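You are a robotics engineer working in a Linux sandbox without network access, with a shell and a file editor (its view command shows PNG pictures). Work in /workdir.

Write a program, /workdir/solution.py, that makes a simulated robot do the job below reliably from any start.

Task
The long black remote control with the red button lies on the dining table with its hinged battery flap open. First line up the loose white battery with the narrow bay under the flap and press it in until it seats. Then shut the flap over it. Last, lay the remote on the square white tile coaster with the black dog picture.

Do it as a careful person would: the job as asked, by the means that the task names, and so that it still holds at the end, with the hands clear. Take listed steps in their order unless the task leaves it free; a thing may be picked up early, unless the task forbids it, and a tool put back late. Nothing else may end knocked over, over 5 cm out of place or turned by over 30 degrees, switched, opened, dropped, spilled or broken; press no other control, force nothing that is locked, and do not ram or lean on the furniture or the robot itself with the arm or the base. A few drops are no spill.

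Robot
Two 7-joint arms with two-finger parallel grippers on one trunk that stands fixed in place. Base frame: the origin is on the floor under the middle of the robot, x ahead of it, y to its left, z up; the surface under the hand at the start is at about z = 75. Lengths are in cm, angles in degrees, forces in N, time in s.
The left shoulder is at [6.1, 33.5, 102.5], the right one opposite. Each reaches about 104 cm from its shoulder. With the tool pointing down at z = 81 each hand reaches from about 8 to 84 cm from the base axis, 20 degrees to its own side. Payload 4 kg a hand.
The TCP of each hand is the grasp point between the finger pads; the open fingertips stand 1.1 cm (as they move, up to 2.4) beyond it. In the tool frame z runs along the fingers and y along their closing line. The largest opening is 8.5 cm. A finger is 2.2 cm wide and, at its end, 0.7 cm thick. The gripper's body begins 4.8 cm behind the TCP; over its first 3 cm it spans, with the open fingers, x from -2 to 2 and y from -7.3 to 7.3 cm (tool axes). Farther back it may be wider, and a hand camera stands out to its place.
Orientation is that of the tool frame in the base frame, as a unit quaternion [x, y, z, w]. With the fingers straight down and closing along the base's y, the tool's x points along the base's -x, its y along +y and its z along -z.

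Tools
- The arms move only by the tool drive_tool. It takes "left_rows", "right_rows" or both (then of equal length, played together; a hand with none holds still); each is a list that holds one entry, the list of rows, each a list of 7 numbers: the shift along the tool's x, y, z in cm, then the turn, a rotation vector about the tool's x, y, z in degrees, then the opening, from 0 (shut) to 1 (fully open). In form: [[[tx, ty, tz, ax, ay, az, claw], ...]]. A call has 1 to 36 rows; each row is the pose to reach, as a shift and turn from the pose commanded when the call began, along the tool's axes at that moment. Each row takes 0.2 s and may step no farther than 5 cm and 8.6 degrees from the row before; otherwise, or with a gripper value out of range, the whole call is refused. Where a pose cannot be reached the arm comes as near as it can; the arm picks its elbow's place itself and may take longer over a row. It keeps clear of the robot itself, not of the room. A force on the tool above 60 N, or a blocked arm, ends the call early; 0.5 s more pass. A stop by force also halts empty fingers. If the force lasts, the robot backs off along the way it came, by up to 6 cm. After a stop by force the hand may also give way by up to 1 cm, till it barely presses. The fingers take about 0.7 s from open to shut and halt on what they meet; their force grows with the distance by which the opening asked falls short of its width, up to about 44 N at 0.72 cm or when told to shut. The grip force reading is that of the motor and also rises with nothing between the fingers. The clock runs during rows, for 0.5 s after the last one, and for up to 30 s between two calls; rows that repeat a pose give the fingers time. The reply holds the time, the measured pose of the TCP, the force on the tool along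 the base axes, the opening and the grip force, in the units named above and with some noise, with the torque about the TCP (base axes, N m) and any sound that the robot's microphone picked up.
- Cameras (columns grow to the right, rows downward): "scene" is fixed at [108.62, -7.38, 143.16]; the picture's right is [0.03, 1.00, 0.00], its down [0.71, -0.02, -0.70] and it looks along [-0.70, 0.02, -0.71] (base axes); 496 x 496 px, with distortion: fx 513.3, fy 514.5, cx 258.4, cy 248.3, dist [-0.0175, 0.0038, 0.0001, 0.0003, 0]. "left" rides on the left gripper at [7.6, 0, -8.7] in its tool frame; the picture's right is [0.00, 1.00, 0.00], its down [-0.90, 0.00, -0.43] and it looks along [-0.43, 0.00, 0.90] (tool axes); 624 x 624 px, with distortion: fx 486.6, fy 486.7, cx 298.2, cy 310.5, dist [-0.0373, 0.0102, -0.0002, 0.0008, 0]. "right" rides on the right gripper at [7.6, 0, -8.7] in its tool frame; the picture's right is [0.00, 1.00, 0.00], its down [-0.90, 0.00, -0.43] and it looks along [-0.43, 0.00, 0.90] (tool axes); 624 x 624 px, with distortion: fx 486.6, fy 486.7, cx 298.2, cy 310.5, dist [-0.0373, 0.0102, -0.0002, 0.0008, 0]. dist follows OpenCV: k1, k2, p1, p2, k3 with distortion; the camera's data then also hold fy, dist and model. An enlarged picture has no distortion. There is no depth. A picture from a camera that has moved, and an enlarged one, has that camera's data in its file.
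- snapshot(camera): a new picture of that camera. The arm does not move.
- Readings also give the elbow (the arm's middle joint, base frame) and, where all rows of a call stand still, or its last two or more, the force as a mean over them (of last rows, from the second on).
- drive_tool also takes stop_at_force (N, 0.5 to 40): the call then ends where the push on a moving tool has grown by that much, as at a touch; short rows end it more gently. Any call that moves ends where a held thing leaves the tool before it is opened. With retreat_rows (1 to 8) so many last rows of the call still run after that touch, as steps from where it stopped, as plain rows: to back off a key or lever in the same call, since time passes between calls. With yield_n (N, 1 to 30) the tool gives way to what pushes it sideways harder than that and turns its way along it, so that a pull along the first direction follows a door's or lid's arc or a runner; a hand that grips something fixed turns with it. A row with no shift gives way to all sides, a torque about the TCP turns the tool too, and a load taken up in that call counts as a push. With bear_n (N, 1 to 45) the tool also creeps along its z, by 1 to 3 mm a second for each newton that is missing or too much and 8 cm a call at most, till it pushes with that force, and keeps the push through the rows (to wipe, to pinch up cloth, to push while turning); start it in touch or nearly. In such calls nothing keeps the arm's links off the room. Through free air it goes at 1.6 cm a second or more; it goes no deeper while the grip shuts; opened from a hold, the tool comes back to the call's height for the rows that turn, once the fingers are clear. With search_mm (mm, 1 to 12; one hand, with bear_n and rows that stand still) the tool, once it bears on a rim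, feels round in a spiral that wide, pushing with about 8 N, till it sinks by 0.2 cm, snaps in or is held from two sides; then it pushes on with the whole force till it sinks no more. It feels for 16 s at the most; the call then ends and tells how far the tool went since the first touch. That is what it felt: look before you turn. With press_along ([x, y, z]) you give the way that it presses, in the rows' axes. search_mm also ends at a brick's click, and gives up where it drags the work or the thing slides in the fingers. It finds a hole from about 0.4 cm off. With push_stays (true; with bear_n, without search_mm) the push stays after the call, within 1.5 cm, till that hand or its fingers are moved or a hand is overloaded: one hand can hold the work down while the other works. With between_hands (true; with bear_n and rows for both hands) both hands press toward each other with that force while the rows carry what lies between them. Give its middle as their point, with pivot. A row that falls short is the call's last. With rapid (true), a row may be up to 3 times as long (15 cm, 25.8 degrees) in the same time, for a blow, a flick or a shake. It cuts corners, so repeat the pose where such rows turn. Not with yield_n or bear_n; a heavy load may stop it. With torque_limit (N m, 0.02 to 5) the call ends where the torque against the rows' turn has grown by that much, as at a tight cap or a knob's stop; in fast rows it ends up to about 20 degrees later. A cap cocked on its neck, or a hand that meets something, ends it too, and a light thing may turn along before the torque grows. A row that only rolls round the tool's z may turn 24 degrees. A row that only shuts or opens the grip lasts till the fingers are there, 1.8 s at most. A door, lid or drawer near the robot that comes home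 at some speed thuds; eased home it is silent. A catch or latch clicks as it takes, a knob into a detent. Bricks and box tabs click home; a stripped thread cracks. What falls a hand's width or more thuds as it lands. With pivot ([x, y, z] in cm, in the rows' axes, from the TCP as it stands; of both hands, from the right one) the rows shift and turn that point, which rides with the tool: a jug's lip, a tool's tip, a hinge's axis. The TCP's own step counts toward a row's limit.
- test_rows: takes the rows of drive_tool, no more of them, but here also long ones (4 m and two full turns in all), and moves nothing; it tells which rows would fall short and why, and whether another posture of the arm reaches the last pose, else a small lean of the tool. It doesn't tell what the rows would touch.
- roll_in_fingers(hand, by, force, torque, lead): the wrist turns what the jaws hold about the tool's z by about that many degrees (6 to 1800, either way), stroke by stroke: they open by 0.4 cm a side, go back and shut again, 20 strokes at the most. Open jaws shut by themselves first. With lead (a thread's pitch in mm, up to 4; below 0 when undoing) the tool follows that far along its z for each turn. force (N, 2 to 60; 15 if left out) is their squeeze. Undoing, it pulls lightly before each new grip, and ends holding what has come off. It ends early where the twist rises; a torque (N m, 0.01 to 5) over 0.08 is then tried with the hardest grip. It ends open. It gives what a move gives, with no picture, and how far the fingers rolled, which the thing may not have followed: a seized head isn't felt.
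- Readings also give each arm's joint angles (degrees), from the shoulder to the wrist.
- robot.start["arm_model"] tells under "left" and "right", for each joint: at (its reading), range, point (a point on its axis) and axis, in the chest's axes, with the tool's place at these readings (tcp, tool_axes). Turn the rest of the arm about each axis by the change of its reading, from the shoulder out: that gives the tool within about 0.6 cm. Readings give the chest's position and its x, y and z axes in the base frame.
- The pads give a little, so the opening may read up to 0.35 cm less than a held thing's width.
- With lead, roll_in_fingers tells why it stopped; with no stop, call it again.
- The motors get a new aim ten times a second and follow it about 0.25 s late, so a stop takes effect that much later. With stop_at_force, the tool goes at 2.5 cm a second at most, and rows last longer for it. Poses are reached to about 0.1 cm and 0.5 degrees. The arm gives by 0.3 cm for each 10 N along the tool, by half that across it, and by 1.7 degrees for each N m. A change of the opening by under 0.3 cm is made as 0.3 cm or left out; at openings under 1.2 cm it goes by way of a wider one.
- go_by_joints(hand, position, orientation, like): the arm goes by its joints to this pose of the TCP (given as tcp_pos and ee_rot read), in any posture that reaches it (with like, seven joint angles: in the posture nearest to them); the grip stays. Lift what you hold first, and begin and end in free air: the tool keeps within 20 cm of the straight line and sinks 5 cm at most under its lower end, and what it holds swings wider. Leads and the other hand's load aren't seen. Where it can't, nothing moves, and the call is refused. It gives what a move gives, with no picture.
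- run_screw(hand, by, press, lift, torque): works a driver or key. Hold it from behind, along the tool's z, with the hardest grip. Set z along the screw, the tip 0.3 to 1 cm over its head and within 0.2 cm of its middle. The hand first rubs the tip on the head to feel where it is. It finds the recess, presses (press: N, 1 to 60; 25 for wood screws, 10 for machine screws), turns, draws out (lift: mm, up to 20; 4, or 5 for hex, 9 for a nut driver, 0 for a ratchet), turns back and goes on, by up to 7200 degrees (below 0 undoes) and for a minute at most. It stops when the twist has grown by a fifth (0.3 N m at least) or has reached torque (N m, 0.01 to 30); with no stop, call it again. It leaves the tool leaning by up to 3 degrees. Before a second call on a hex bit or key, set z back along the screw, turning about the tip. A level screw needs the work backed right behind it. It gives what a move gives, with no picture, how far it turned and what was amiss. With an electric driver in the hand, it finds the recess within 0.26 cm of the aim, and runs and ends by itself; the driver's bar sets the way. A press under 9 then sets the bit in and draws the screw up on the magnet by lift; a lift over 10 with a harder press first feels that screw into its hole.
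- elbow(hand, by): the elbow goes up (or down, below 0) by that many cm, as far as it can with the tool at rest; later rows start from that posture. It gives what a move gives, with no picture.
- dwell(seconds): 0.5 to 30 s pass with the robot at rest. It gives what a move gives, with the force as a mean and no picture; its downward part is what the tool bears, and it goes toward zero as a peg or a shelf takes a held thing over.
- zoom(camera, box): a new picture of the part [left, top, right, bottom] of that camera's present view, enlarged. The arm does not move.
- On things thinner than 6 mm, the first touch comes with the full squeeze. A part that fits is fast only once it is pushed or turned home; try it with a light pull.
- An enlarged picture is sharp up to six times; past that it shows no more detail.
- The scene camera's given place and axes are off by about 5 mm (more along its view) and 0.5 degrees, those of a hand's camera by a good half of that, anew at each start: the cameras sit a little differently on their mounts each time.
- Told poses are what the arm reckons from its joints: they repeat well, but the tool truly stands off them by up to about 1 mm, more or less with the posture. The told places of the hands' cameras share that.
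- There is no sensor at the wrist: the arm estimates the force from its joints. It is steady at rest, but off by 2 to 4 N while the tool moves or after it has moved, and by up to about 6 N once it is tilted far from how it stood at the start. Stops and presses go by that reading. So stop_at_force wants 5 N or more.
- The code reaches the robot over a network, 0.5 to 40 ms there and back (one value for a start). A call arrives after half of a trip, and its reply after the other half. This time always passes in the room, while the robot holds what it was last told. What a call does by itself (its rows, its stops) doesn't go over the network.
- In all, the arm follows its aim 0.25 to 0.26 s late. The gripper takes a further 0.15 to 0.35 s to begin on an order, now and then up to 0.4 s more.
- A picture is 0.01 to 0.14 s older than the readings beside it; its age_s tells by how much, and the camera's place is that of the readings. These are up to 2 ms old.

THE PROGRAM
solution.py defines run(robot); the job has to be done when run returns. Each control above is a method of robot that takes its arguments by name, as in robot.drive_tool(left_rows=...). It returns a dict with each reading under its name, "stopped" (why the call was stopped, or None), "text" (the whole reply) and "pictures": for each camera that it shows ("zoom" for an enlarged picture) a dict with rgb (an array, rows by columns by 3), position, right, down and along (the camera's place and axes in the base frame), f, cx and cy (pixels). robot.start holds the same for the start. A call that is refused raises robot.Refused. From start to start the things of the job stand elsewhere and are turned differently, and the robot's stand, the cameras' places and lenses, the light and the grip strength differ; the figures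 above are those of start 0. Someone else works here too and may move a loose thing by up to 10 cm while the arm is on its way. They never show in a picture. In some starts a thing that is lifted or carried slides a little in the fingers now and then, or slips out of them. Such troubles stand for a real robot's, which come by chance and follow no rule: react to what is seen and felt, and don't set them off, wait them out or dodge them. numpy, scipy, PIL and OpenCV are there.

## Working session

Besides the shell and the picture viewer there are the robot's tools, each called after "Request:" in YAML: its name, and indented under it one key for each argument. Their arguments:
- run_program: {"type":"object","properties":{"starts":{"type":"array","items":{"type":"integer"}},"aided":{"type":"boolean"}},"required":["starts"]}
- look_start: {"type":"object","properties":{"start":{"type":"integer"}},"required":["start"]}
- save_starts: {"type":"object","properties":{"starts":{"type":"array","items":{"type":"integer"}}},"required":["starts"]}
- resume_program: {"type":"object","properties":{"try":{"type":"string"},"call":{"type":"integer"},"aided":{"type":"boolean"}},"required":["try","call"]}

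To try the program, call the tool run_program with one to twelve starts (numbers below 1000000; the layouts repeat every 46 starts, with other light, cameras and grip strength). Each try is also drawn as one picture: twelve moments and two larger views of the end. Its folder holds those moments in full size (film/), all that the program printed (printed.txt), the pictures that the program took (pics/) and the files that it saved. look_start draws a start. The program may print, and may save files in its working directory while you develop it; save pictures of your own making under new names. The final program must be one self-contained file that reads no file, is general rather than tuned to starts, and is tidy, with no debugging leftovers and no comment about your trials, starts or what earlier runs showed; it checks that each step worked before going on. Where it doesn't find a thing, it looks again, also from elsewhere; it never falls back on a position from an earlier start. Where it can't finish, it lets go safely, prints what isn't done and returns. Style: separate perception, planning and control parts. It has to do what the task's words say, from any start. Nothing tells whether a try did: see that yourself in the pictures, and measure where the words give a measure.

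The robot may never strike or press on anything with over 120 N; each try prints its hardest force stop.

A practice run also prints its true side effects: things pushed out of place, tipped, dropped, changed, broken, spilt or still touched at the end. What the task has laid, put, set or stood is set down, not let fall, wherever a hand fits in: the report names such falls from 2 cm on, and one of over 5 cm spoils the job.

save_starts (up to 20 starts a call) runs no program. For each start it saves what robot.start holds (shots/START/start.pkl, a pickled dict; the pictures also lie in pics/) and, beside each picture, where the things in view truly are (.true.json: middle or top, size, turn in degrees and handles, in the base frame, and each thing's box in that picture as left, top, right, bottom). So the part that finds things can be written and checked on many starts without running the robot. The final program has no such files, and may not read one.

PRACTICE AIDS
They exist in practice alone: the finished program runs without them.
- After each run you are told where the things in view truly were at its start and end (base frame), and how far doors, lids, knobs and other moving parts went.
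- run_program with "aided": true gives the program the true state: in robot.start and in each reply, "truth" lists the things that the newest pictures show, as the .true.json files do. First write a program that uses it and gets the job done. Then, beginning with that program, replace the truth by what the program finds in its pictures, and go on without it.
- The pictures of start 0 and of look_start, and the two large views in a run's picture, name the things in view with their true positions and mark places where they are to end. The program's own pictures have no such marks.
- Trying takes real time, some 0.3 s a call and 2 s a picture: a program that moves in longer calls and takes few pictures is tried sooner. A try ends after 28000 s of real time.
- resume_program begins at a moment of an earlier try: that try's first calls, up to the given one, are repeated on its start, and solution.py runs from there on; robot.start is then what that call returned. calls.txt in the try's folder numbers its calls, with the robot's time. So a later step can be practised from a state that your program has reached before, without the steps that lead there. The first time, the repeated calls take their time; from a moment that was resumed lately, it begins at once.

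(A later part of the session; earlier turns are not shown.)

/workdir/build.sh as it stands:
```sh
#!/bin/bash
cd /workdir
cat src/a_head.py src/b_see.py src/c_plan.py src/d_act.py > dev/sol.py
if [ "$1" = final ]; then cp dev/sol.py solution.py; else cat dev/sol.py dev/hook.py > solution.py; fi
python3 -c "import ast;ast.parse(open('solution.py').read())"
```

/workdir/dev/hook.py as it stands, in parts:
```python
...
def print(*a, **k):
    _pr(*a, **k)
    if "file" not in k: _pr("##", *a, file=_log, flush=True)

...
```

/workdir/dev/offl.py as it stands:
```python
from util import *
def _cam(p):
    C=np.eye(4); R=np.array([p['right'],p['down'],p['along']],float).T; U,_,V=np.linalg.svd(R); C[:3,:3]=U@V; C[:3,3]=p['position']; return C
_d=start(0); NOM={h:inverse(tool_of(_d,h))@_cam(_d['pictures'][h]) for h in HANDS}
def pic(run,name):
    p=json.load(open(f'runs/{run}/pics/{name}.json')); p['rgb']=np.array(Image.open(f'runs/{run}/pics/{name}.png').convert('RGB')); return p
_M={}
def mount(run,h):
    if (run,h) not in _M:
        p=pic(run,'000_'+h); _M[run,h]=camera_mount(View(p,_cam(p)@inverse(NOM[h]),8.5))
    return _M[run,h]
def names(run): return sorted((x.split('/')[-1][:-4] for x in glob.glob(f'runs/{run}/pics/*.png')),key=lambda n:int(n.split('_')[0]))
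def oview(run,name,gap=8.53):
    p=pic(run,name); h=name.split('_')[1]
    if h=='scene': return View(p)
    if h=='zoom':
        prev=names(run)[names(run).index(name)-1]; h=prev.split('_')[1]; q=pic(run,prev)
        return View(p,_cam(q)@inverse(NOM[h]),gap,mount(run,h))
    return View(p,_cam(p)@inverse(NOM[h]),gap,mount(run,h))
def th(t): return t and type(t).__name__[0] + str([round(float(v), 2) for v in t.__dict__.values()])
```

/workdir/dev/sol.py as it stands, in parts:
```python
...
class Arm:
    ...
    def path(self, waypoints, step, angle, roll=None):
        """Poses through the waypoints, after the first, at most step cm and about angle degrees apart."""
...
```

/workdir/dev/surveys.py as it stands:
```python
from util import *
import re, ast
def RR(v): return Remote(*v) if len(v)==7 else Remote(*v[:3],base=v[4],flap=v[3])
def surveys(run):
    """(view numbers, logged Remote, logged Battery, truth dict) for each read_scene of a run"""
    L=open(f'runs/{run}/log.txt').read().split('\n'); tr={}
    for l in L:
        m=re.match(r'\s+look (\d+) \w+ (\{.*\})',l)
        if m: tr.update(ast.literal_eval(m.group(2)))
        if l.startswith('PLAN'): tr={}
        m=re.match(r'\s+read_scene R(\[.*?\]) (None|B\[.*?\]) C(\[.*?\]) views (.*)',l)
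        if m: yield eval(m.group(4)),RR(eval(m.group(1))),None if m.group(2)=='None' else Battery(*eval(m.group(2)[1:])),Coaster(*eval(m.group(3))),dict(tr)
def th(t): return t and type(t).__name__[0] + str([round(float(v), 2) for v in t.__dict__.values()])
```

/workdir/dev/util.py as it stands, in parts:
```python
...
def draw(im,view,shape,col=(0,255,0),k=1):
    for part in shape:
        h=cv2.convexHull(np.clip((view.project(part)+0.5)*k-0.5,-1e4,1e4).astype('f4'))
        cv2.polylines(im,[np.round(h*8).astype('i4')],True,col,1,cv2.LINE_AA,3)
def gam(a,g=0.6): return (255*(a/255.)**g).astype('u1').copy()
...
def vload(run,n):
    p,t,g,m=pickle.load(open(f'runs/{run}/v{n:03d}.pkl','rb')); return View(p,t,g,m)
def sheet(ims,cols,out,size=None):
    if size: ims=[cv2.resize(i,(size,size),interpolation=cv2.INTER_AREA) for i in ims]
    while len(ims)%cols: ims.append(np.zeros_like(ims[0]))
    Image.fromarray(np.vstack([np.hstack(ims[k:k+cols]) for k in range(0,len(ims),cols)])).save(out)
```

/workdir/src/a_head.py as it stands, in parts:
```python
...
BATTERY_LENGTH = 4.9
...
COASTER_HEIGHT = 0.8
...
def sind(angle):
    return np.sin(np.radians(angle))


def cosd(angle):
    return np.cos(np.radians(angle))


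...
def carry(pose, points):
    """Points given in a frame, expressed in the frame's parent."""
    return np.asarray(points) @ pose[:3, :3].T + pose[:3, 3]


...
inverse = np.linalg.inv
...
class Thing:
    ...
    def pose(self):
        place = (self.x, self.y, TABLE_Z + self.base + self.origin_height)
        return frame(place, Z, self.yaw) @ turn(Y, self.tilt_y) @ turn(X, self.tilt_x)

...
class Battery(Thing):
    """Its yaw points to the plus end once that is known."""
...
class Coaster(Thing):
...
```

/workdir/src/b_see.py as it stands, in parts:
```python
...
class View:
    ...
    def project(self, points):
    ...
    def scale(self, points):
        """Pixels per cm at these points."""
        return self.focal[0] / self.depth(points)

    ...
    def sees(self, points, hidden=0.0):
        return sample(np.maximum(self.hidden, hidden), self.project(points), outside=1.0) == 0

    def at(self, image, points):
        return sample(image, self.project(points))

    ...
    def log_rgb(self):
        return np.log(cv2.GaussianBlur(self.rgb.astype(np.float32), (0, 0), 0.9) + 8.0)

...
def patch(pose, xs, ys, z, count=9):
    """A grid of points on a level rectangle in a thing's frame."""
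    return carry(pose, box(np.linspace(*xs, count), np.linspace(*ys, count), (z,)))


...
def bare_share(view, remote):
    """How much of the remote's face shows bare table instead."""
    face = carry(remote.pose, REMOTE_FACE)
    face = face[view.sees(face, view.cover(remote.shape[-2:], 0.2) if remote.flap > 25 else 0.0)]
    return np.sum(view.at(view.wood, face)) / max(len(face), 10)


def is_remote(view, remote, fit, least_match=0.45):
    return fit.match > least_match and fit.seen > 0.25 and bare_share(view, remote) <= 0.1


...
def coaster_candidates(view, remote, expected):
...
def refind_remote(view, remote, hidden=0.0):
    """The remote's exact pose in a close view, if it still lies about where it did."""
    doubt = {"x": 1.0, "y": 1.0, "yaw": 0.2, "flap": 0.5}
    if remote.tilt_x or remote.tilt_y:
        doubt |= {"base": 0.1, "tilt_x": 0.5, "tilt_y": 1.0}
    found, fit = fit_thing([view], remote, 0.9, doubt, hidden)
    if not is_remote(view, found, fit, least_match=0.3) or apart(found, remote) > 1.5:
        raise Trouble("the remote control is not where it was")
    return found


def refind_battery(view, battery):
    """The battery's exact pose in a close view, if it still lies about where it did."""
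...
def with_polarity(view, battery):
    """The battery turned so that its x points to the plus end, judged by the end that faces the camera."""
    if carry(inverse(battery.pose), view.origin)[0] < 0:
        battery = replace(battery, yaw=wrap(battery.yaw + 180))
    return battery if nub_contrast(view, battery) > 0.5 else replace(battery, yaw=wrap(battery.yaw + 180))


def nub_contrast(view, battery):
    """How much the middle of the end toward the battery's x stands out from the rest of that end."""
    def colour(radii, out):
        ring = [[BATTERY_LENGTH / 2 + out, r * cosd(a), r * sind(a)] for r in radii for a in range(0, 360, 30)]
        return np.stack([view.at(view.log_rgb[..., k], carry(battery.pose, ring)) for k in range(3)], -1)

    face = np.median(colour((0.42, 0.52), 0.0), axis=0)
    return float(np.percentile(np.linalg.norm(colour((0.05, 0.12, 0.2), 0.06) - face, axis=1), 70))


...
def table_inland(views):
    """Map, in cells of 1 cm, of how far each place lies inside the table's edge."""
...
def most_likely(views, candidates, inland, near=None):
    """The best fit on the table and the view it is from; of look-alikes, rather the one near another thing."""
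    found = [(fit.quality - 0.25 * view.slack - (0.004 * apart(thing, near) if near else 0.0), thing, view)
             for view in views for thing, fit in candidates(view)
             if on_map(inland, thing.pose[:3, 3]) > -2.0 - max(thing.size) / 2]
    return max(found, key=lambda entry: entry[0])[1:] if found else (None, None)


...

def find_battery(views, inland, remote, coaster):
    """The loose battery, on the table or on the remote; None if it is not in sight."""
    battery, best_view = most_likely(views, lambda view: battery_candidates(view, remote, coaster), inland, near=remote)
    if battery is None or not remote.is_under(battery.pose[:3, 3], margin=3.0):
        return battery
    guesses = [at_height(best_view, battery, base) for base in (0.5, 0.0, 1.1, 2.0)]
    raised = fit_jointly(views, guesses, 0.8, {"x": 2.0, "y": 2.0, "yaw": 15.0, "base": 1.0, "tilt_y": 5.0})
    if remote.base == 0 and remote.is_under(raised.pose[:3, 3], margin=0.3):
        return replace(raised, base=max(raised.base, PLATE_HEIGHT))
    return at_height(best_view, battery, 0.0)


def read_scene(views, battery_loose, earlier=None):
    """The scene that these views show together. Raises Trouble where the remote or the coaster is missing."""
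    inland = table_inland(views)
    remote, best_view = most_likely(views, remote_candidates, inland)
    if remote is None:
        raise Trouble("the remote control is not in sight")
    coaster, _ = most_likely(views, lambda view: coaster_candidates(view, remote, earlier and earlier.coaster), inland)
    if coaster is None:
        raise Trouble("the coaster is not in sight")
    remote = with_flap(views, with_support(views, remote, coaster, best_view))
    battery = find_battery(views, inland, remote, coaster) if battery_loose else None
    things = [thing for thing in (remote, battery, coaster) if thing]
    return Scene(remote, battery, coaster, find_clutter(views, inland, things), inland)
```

```bash
cd /workdir && python3 - <<'E'
import re,glob,collections,numpy as np
D=collections.defaultdict(list)
for f in sorted(glob.glob('runs/0[12][0-9]_*/log.txt')):
    if int(f[5:8]) not in (17,19,20,21): continue
    L=open(f).read().split('\n'); plan=None;k=0
    for i,l in enumerate(L):
        if l.startswith('PLAN'): plan=re.search(r"\('(\w+)'",l).group(1); k=0
        m=re.match(r'\s+(refind_remote|refind_battery|battery_in_bay|battery_in_hand) .* m([\d.]+) s([\d.]+)',l)
        if m:
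            bad='not where' in L[i+1] or 'not where' in L[i+2] and 'refind' in L[i+1] or 'not in the bay' in L[i+1]
            if not bad: D[m.group(1),plan].append((float(m.group(2)),float(m.group(3)),f[5:-8],i))
for k,v in D.items():
    a=np.array([x[:2] for x in v]); print(k,len(v),'match',np.sort(a[:,0])[:8],'seen',np.sort(a[:,1])[:8])
    print('     ',sorted(v)[:3])
nc=[float(l.split()[-1]) for f in glob.glob('runs/0[12][0-9]_*/log.txt') if int(f[5:8]) in (17,19,20,21) for l in open(f) if 'nub_contrast' in l]
print(np.sort(nc).round(2))
E
```

```text
('refind_battery', 'look') 63 match [0.33 0.53 0.75 0.86 0.86 0.86 0.86 0.91] seen [1. 1. 1. 1. 1. 1. 1. 1.]
      [(0.33, 1.0, '020_start22', 263), (0.53, 1.0, '019_start27', 423), (0.75, 1.0, '019_start27', 424)]
('refind_remote', 'body') 204 match [0.42 0.42 0.49 0.5  0.5  0.51 0.51 0.52] seen [0.49 0.51 0.52 0.52 0.52 0.53 0.53 0.54]
      [(0.42, 0.49, '021_start9', 125), (0.42, 0.59, '017_start20', 234), (0.49, 0.94, '021_start12', 139)]
('refind_battery', 'battery') 142 match [0.75 0.75 0.85 0.86 0.87 0.91 0.91 0.91] seen [1. 1. 1. 1. 1. 1. 1. 1.]
      [(0.75, 1.0, '020_start35', 92), (0.75, 1.0, '020_start35', 166), (0.85, 1.0, '020_start22', 96)]
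('battery_in_hand', 'battery') 98 match [0.77 0.81 0.85 0.87 0.88 0.89 0.89 0.89] seen [0.44 0.45 0.45 0.45 0.45 0.45 0.45 0.45]
      [(0.77, 0.47, '020_start27', 73), (0.81, 0.5, '020_start39', 44), (0.85, 0.48, '020_start27', 77)]
('refind_remote', 'battery') 98 match [0.47 0.47 0.49 0.49 0.51 0.52 0.52 0.53] seen [0.27 0.27 0.27 0.28 0.28 0.3  0.3  0.3 ]
      [(0.47, 0.43, '020_start22', 292), (0.47, 0.47, '020_start22', 298), (0.49, 0.4, '020_start39', 41)]
('refind_remote', 'press') 46 match [0.66 0.68 0.86 0.86 0.88 0.88 0.89 0.89] seen [0.58 0.59 0.59 0.59 0.59 0.59 0.59 0.59]
      [(0.66, 0.64, '021_start42', 99), (0.68, 0.63, '020_start39', 69), (0.86, 0.58, '021_start40', 120)]
('battery_in_bay', 'press') 45 match [0.92 0.92 0.92 0.97 0.97 0.97 0.97 0.97] seen [1. 1. 1. 1. 1. 1. 1. 1.]
      [(0.92, 1.0, '017_start16', 97), (0.92, 1.0, '019_start1', 99), (0.92, 1.0, '020_start39', 70)]
('refind_remote', 'flap') 4 match [0.77 0.88 0.97 0.98] seen [0.71 0.72 0.97 1.  ]
      [(0.77, 0.97, '017_start41', 26), (0.88, 0.72, '017_start41', 29), (0.97, 1.0, '019_start5', 26)]
[0.03 0.05 0.06 0.06 0.06 0.07 0.07 0.07 0.07 0.07 0.07 0.08 0.08 0.08
 0.08 0.08 0.08 0.08 0.08 0.08 0.08 0.08 0.08 0.08 0.08 0.08 0.08 0.08
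 0.08 0.08 0.09 0.09 0.09 0.09 0.09 0.1  0.1  0.1  0.1  0.1  0.1  0.1
 0.1  0.1  0.1  0.1  0.1  0.1  0.1  0.1  0.1  0.1  0.1  0.1  0.11 0.11
 0.11 0.11 0.11 0.11 0.11 0.11 0.11 0.11 0.11 0.11 0.11 0.11 0.12 0.12
 0.12 0.12 0.12 0.12 0.12 0.12 0.12 0.12 0.12 0.12 0.12 0.13 0.13 0.13
 0.13 0.13 0.13 0.13 0.13 0.13 0.13 0.13 0.13 0.13 0.13 0.14 0.14 0.14
 0.14 0.14 0.15 0.15 0.16 0.72 0.74 0.8  0.84 0.86 0.93 0.94 0.96 0.98
 1.01 1.09 1.14 1.2  1.21 1.31 1.39 1.41 1.63 1.8 ]
```

```bash
cd /workdir && python3 -c "
import sys; sys.path.insert(0,'dev')
from offl import *
print(' '.join(names('022_start104')))"
```

```text
000_scene 000_left 000_right 004_left 008_left 012_right 016_right 017_scene 023_left 024_zoom 032_left 034_left 042_right 043_scene 049_left 053_left 057_right 061_right 062_scene 067_left 068_zoom 077_left 079_left 084_left 088_left 092_right 095_right 096_scene 101_left 102_zoom 111_left 113_left 117_left 121_left 124_right 128_right 129_scene 134_left 136_left 147_left 151_left 154_right 158_right 159_scene 163_left 166_left 180_left 183_left 187_right 190_right 191_scene 195_left 196_zoom 203_left 205_left 212_right 213_scene 218_left 221_left 225_right 228_right 229_scene 233_left 234_zoom 242_left 244_left 250_right 251_scene 254_left 256_left 267_left 270_left 273_right 277_right 278_scene 282_left 292_left 295_left 298_right 302_right 303_scene 307_left 309_left 320_left 323_left 326_right 329_right 330_scene 335_right 337_right 348_right 351_right 355_left 358_left 359_scene 362_right 364_right 366_right 368_right 371_left 373_left 375_left 378_left 379_scene 383_right 385_right 396_right 399_right 402_left 405_left 406_scene
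```

View /workdir/runs/022_start104/film.png

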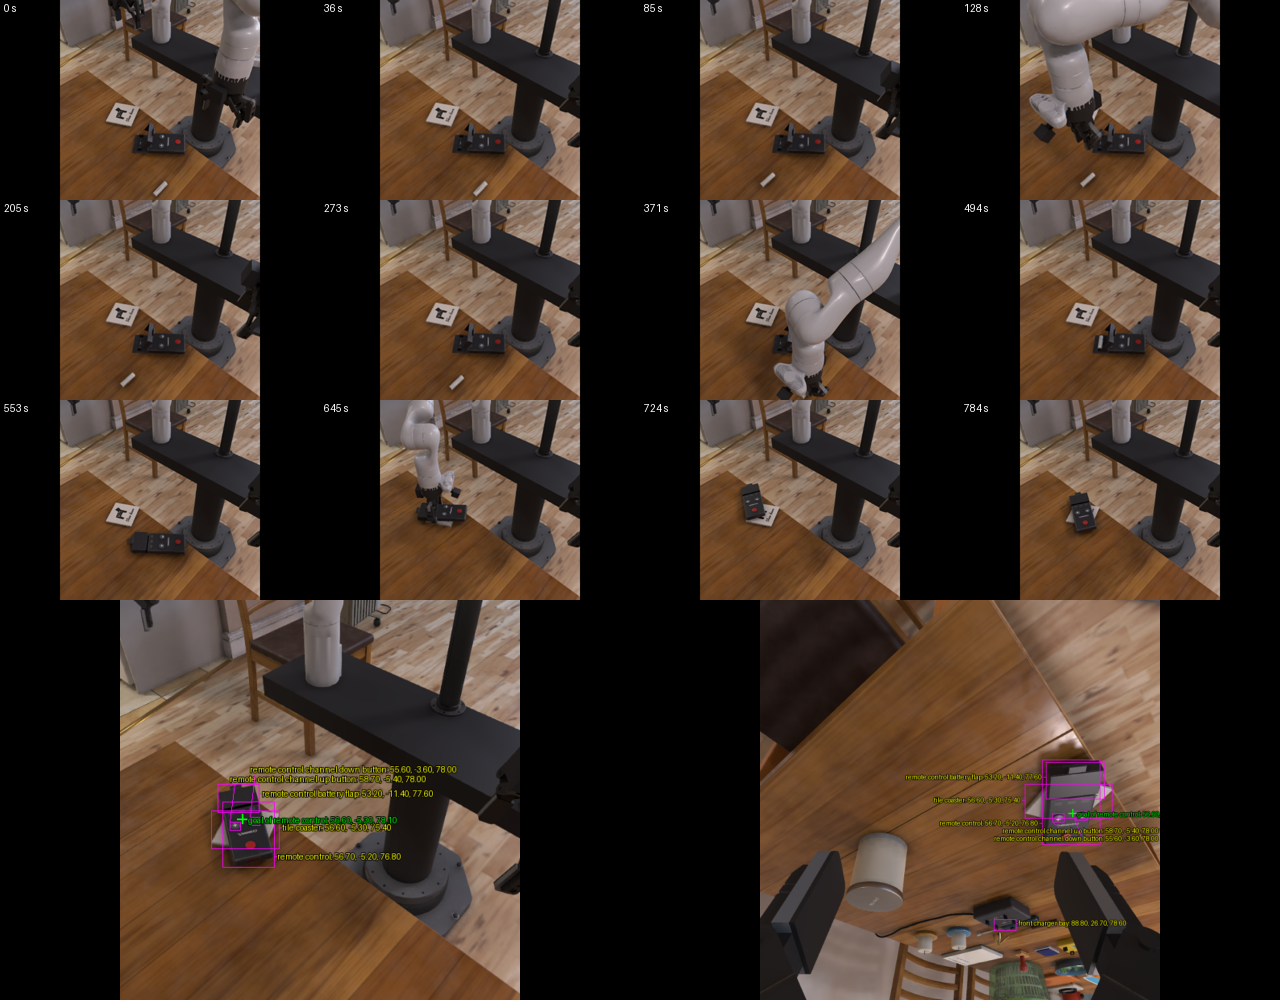

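```bash
cd /workdir && cat > dev/t104.py <<'E'
from offl import *
run='022_start104'
S=[('292_left','295_left','298_right','302_right','303_scene'),('320_left','323_left','326_right','329_right','330_scene'),('348_right','351_right','355_left','358_left','359_scene'),('396_right','399_right','402_left','405_left','406_scene')]
prev=None; ims=[]
for s in S:
    vs=[oview(run,n) for n in s]
    try: sc=read_scene(vs,False,prev); prev=sc; print(s[0],th(sc.remote),th(sc.coaster))
    except Trouble as e: print(s[0],e); sc=None
    inland=table_inland(vs); R,_=most_likely(vs,remote_candidates,inland); print('  raw',th(R))
    for v in vs:
        print('   ',[(th(c),round(f.match,2),round(f.seen,2)) for c,f in coaster_candidates(v,R,Coaster(56.6,-5.3,-151))])
        im=gam(v.rgb); draw(im,v,R.shape,(255,0,0)); draw(im,v,prev.coaster.shape); ims.append(im)
sheet(ims[5:15],5,'dev/o.png',380)
E
python3 dev/t104.py
```

```text
292_left R[57.05, 14.17, 40.68, 0.0, 0.0, 0.0, 0.0] C[56.79, -5.22, 29.03, 0.0, 0.0, 0.0]
  raw R[57.05, 14.17, 40.68, 0.0, 0.0, 0.0, 0.0]
    [('C[56.58, -5.06, 29.13, 0.0, 0.0, 0.0]', 0.82, 0.61), ('C[56.58, -5.06, -150.87, 0.0, 0.0, 0.0]', 0.82, 0.61)]
    []
    [('C[56.79, -5.22, 29.03, 0.0, 0.0, 0.0]', 0.97, 0.81), ('C[56.79, -5.22, -150.97, 0.0, 0.0, 0.0]', 0.97, 0.81)]
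    []
    []
320_left R[56.82, -4.92, 39.71, 0.75, 0.41, 2.04, 0.45] C[55.31, -12.32, -0.44, 0.0, 0.0, 0.0]
  raw R[56.77, -6.05, 40.24, 0.0, 0.0, 0.0, 0.0]
    []
    []
    [('C[56.77, -5.18, -150.56, 0.0, 0.0, 0.0]', 0.73, 0.45)]
    [('C[55.31, -12.32, -0.44, 0.0, 0.0, 0.0]', 0.8, 0.62)]
    []
348_right the coaster is not in sight
  raw R[55.78, -12.23, 329.7, 0.0, 0.0, 0.0, 12.77]
    [('C[56.83, -5.28, -151.34, 0.0, 0.0, 0.0]', 0.89, 0.44)]
    []
    []
    []
    []
396_right the coaster is not in sight
  raw R[56.97, -6.32, 329.92, 0.0, 0.0, 0.0, 0.95]
    [('C[56.82, -5.22, -150.88, 0.0, 0.0, 0.0]', 0.93, 0.35)]
    []
    []
    []
    [('C[56.47, -5.12, -149.48, 0.0, 0.0, 0.0]', 0.67, 0.32)]
```

View /workdir/dev/o.png

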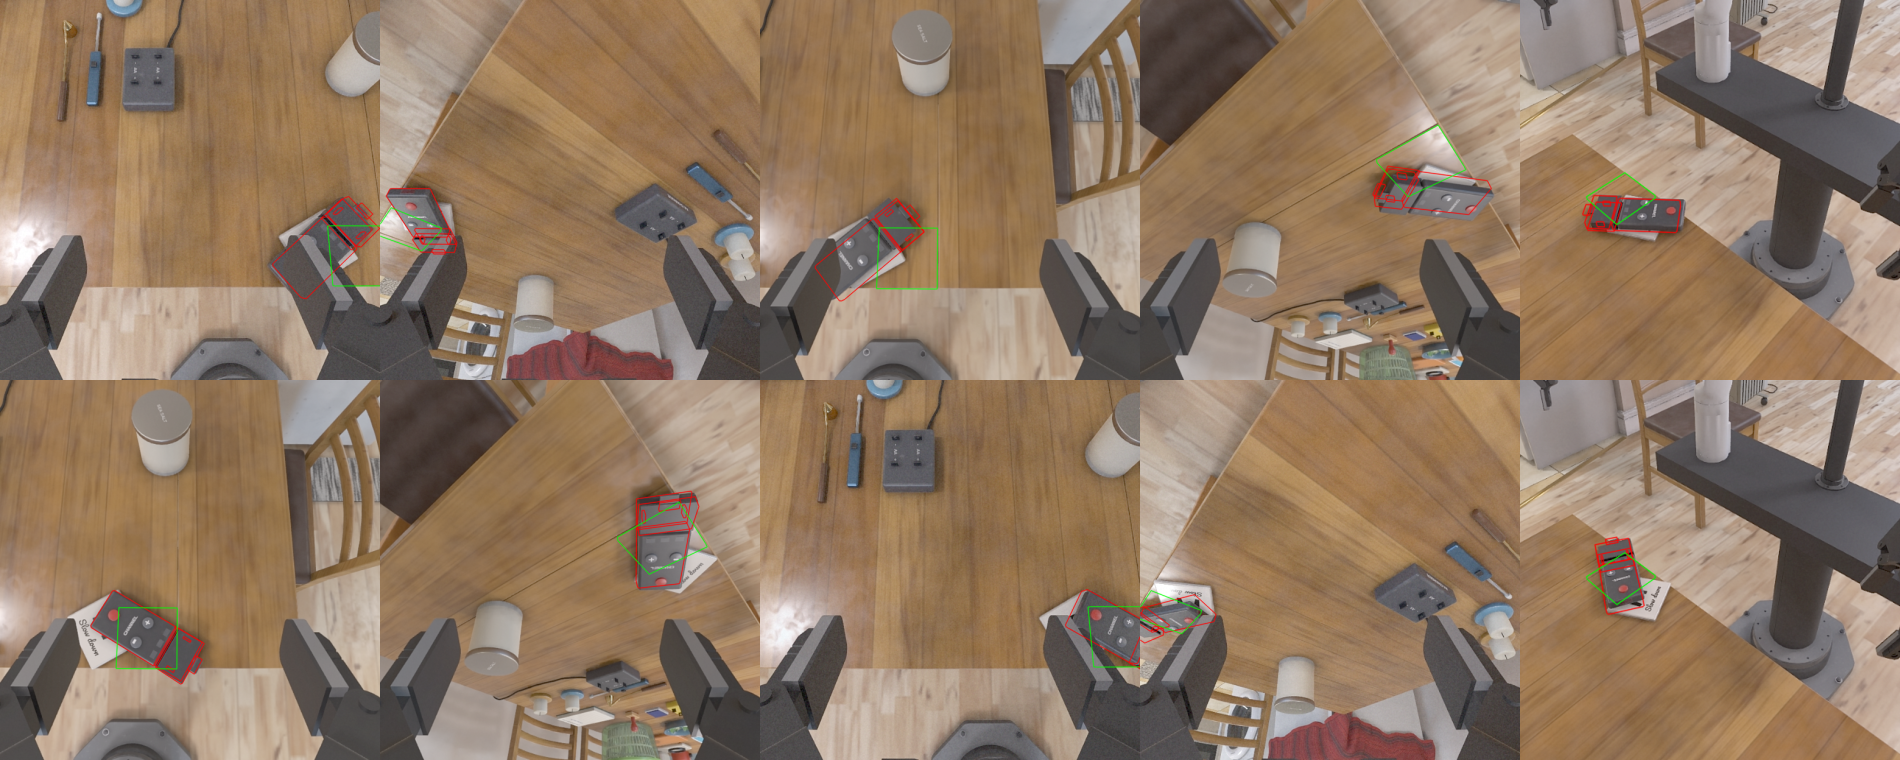

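```bash
cd /workdir && cat > dev/t104b.py <<'E'
from offl import *
run='022_start104'
S=[(('004_left','008_left','012_right','016_right','017_scene'),'024_zoom','032_left','034_left'),
(('049_left','053_left','057_right','061_right','062_scene'),'068_zoom','077_left','079_left'),
(('084_left','088_left','092_right','095_right','096_scene'),'102_zoom','111_left','113_left'),
(('180_left','183_left','187_right','190_right','191_scene'),'196_zoom','203_left','205_left'),
(('218_left','221_left','225_right','228_right','229_scene'),'234_zoom','242_left','244_left')]
top=[];bot=[]
for s,z,a,b in S:
    sc=read_scene([oview(run,n) for n in s],True); B=sc.battery
    for name,gap,row in ((z,8.53,top),(a,2.8,None),(b,2.8,bot)):
        v=oview(run,name,gap); B=refind_battery(v,B)
        F=B if carry(inverse(B.pose), v.origin)[0]>0 else replace(B,yaw=B.yaw+180)
        print(name,th(B),'contrast',round(nub_contrast(v,F),2),'cam in battery frame',carry(inverse(F.pose),v.origin).round(1),'-> yaw',round(with_polarity(v,B).yaw))
        if row is not None:
            im=gam(v.rgb); c=v.project(carry(F.pose,(2.45,0,0))); r=1.6*v.scale(F.pose[:3,3])
            for rad,out in((0.2,0.06),(0.42,0),(0.52,0)):
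                for p in v.project(carry(F.pose,[[2.45+out,rad*cosd(t),rad*sind(t)] for t in range(0,360,30)])): im[int(round(p[1])),int(round(p[0]))]=(255,0,0)
            row.append(cv2.resize(cv2.getRectSubPix(im,(int(2*r),int(2*r)),tuple(map(float,c))),(320,320),interpolation=cv2.INTER_CUBIC))
sheet(top+bot,5,'dev/o.png')
E
python3 dev/t104b.py
```

```text
024_zoom B[68.04, 24.95, -0.08, 0.0, 0.0, 0.0] contrast 0.07 cam in battery frame [ 8.4  0.3 19.3] -> yaw 180
032_left B[68.05, 24.96, -0.17, 0.0, 0.0, 0.0] contrast 0.19 cam in battery frame [ 7.9  0.1 20.1] -> yaw 180
034_left B[68.04, 24.93, -0.09, 0.0, 0.0, 0.0] contrast 0.06 cam in battery frame [ 7.7  0.3 13.7] -> yaw 180
068_zoom B[72.61, 15.9, -0.44, 0.0, 0.0, 0.0] contrast 0.57 cam in battery frame [ 7.8 -0.3 19.3] -> yaw 180
077_left B[72.64, 15.9, -0.63, 0.0, 0.0, 0.0] contrast 0.26 cam in battery frame [ 7.8  0.3 20.1] -> yaw 179
079_left B[72.63, 15.86, -0.58, 0.0, 0.0, 0.0] contrast 0.1 cam in battery frame [ 7.8  0.1 13.6] -> yaw 179
102_zoom B[72.63, 15.9, -0.45, 0.0, 0.0, 0.0] contrast 0.56 cam in battery frame [ 8.3 -0.1 19.3] -> yaw 180
111_left B[72.66, 15.9, -0.7, 0.0, 0.0, 0.0] contrast 0.25 cam in battery frame [ 7.8  0.2 20.1] -> yaw 179
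113_left B[72.62, 15.87, -0.55, 0.0, 0.0, 0.0] contrast 0.08 cam in battery frame [ 7.8  0.2 13.7] -> yaw 179
196_zoom B[67.07, 26.97, -0.08, 0.0, 0.0, 0.0] contrast 0.07 cam in battery frame [ 8.4  0.4 19.3] -> yaw 180
203_left B[67.07, 26.99, -0.22, 0.0, 0.0, 0.0] contrast 0.15 cam in battery frame [ 7.7  0.2 20.1] -> yaw 180
205_left B[67.08, 26.97, -0.13, 0.0, 0.0, 0.0] contrast 0.08 cam in battery frame [ 7.7  0.2 13.7] -> yaw 180
234_zoom B[69.07, 24.98, 158.06, 0.0, 0.0, 0.0] contrast 0.08 cam in battery frame [ 8.3  0.4 19.3] -> yaw 158
242_left B[69.06, 25.0, 157.96, 0.0, 0.0, 0.0] contrast 0.1 cam in battery frame [ 7.8  0.1 20.1] -> yaw 158
244_left B[69.02, 24.96, 158.07, 0.0, 0.0, 0.0] contrast 0.05 cam in battery frame [ 7.8  0.1 13.7] -> yaw 158
```

View /workdir/dev/o.png

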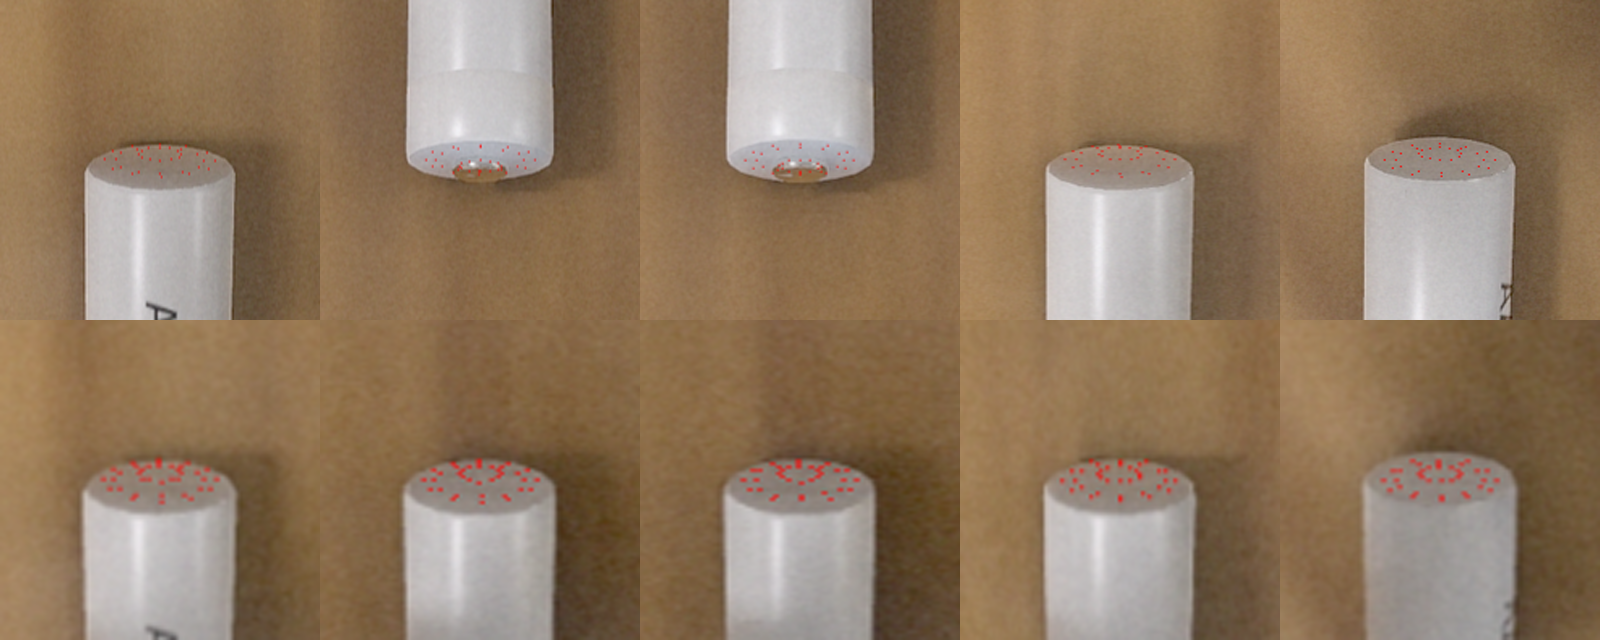

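```bash
cd /workdir && cat > dev/t_nub.py <<'E'
from offl import *
import re
items=[]
for f in sorted(glob.glob('runs/0[12][0-9]_*/log.txt')):
    if int(f[5:8]) not in (17,19,20,21): continue
    L=open(f).read().split('\n')
    for i,l in enumerate(L):
        if 'nub_contrast' in l:
            m=re.match(r'\s+refind_battery (\d+) B(\[.*?\])',L[i-1])
            items.append((f[5:-8],int(m.group(1)),Battery(*eval(m.group(2))),float(l.split()[-1])>0.5))
def variants(v,B):
    if carry(inverse(B.pose), v.origin)[0]<0: B=replace(B,yaw=B.yaw+180)
    def colour(radii,out):
        ring=[[BATTERY_LENGTH/2+out,r*cosd(a),r*sind(a)] for r in radii for a in range(0,360,30)]
        return np.stack([v.at(v.log_rgb[...,k],carry(B.pose,ring)) for k in range(3)],-1)
    face=np.median(colour((0.42,0.52),0.0),axis=0)
    d=np.linalg.norm(colour((0.05,0.12,0.2),0.06)-face,axis=1)
    return [np.percentile(d,70),np.percentile(d,80),np.percentile(d,90),d.mean()]
pos,neg=[],[]
for run,n,B,lab in items: (pos if lab else neg).append(variants(vload(run,n),B))
for z in('068_zoom','102_zoom'):
    v=oview('022_start104',z); B=refind_battery(v,Battery(72.6,15.9,0))
    for yaw in (0,180):
        B=refind_battery(v,Battery(72.6,15.9,yaw)); r=variants(v,B); print(z,yaw,np.round(r,2)); pos.append(r)
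print('pos',len(pos),np.sort(pos,0)[:5].round(2).T); print('neg',len(neg),np.sort(neg,0)[-5:].round(2).T)
E
python3 dev/t_nub.py
```

```text
068_zoom 0 [0.57 0.61 1.04 0.44]
068_zoom 180 [1.32 1.34 1.35 1.2 ]
102_zoom 0 [0.56 0.75 1.16 0.48]
102_zoom 180 [1.32 1.34 1.36 1.2 ]
pos 23 [[0.56 0.57 0.72 0.75 0.82]
 [0.61 0.75 0.82 0.84 0.86]
 [0.97 0.98 1.   1.04 1.08]
 [0.44 0.48 0.53 0.55 0.57]]
neg 103 [[0.14 0.14 0.14 0.15 0.16]
 [0.15 0.15 0.16 0.17 0.17]
 [0.16 0.16 0.18 0.18 0.19]
 [0.13 0.13 0.13 0.13 0.15]]
```

```bash
cd /workdir && cp -r src dev/src_022 && python3 - <<'E'
import sys; sys.path.insert(0,'/workdir/dev'); from sub import sub
sub('b_see.py',
('''def is_remote(view, remote, fit, least_match=0.45):
    return fit.match > least_match and fit.seen > 0.25 and bare_share(view, remote) <= 0.1
''','''def is_remote(view, remote, fit, least_match=0.45, least_seen=0.25):
    return fit.match > least_match and fit.seen > least_seen and bare_share(view, remote) <= 0.1
'''),
('''least_match=0.3) or apart''','''least_match=0.3, least_seen=0.1) or apart'''),
('''nub_contrast(view, battery) > 0.5 ''','''nub_contrast(view, battery) > 0.42 '''),
('''- face, axis=1), 70))''','''- face, axis=1), 85))'''),
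('''def find_battery(views, inland, remote, coaster):
''','''def table_shows_through(views, coaster):
    """Does some hand's view show bare table where this coaster would be?"""
    face = patch(coaster.pose, (-4.0, 4.0), (-4.0, 4.0), COASTER_HEIGHT)
    return any(np.mean(view.sees(face) * view.at(view.wood, face)) > 0.15 for view in views if view.tool is not None)


def find_coaster(views, inland, remote, expected):
    """The coaster, or None. A lamp's glare can look like it from one side, but not from the others."""
    def candidates(view):
        return [(coaster, fit) for coaster, fit in coaster_candidates(view, remote, expected)
                if not table_shows_through(views, coaster)]

    return most_likely(views, candidates, inland)[0]


def find_battery(views, inland, remote, coaster):
'''),
('''    coaster, _ = most_likely(views, lambda view: coaster_candidates(view, remote, earlier and earlier.coaster), inland)
''','''    coaster = find_coaster(views, inland, remote, earlier and earlier.coaster)
'''))
E
./build.sh final && python3 dev/t104.py | grep -v "^  " ; cat > dev/t_bare.py <<'E'
from surveys import *
out=[]
for run in sorted(x[5:] for x in glob.glob('runs/019_*')+glob.glob('runs/020_*')+glob.glob('runs/021_*')):
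    for k,(ns,R,B,C,tr) in enumerate(surveys(run)):
        if k>7: break
        face=patch(C.pose,(-4,4),(-4,4),0.8)
        vs=[vload(run,n) for n in ns]
        out.append((round(float(max(np.mean(v.sees(face)*v.at(v.wood,face)) for v in vs if v.tool is not None)),3),run,k))
print(len(out),sorted(out)[-10:])
E
timeout 560 python3 dev/t_bare.py
```

```text
292_left R[57.05, 14.17, 40.68, 0.0, 0.0, 0.0, 0.0] C[56.79, -5.22, 29.03, 0.0, 0.0, 0.0]
320_left R[56.86, -4.92, 39.14, 0.8, 0.0, 0.0, 0.0] C[56.77, -5.18, 29.44, 0.0, 0.0, 0.0]
348_right R[55.53, -12.21, 329.1, 0.67, 2.73, 7.33, 0.0] C[56.83, -5.28, 28.7, 0.0, 0.0, 0.0]
396_right R[56.91, -5.12, 330.3, 0.8, 0.0, 0.0, 0.0] C[56.82, -5.22, 29.12, 0.0, 0.0, 0.0]
203 [(0.0, '021_start6', 5), (0.0, '021_start6', 6), (0.0, '021_start9', 0), (0.0, '021_start9', 1), (0.0, '021_start9', 2), (0.0, '021_start9', 3), (0.0, '021_start9', 4), (0.0, '021_start9', 5), (0.0, '021_start9', 6), (0.037, '019_start14', 4)]
```

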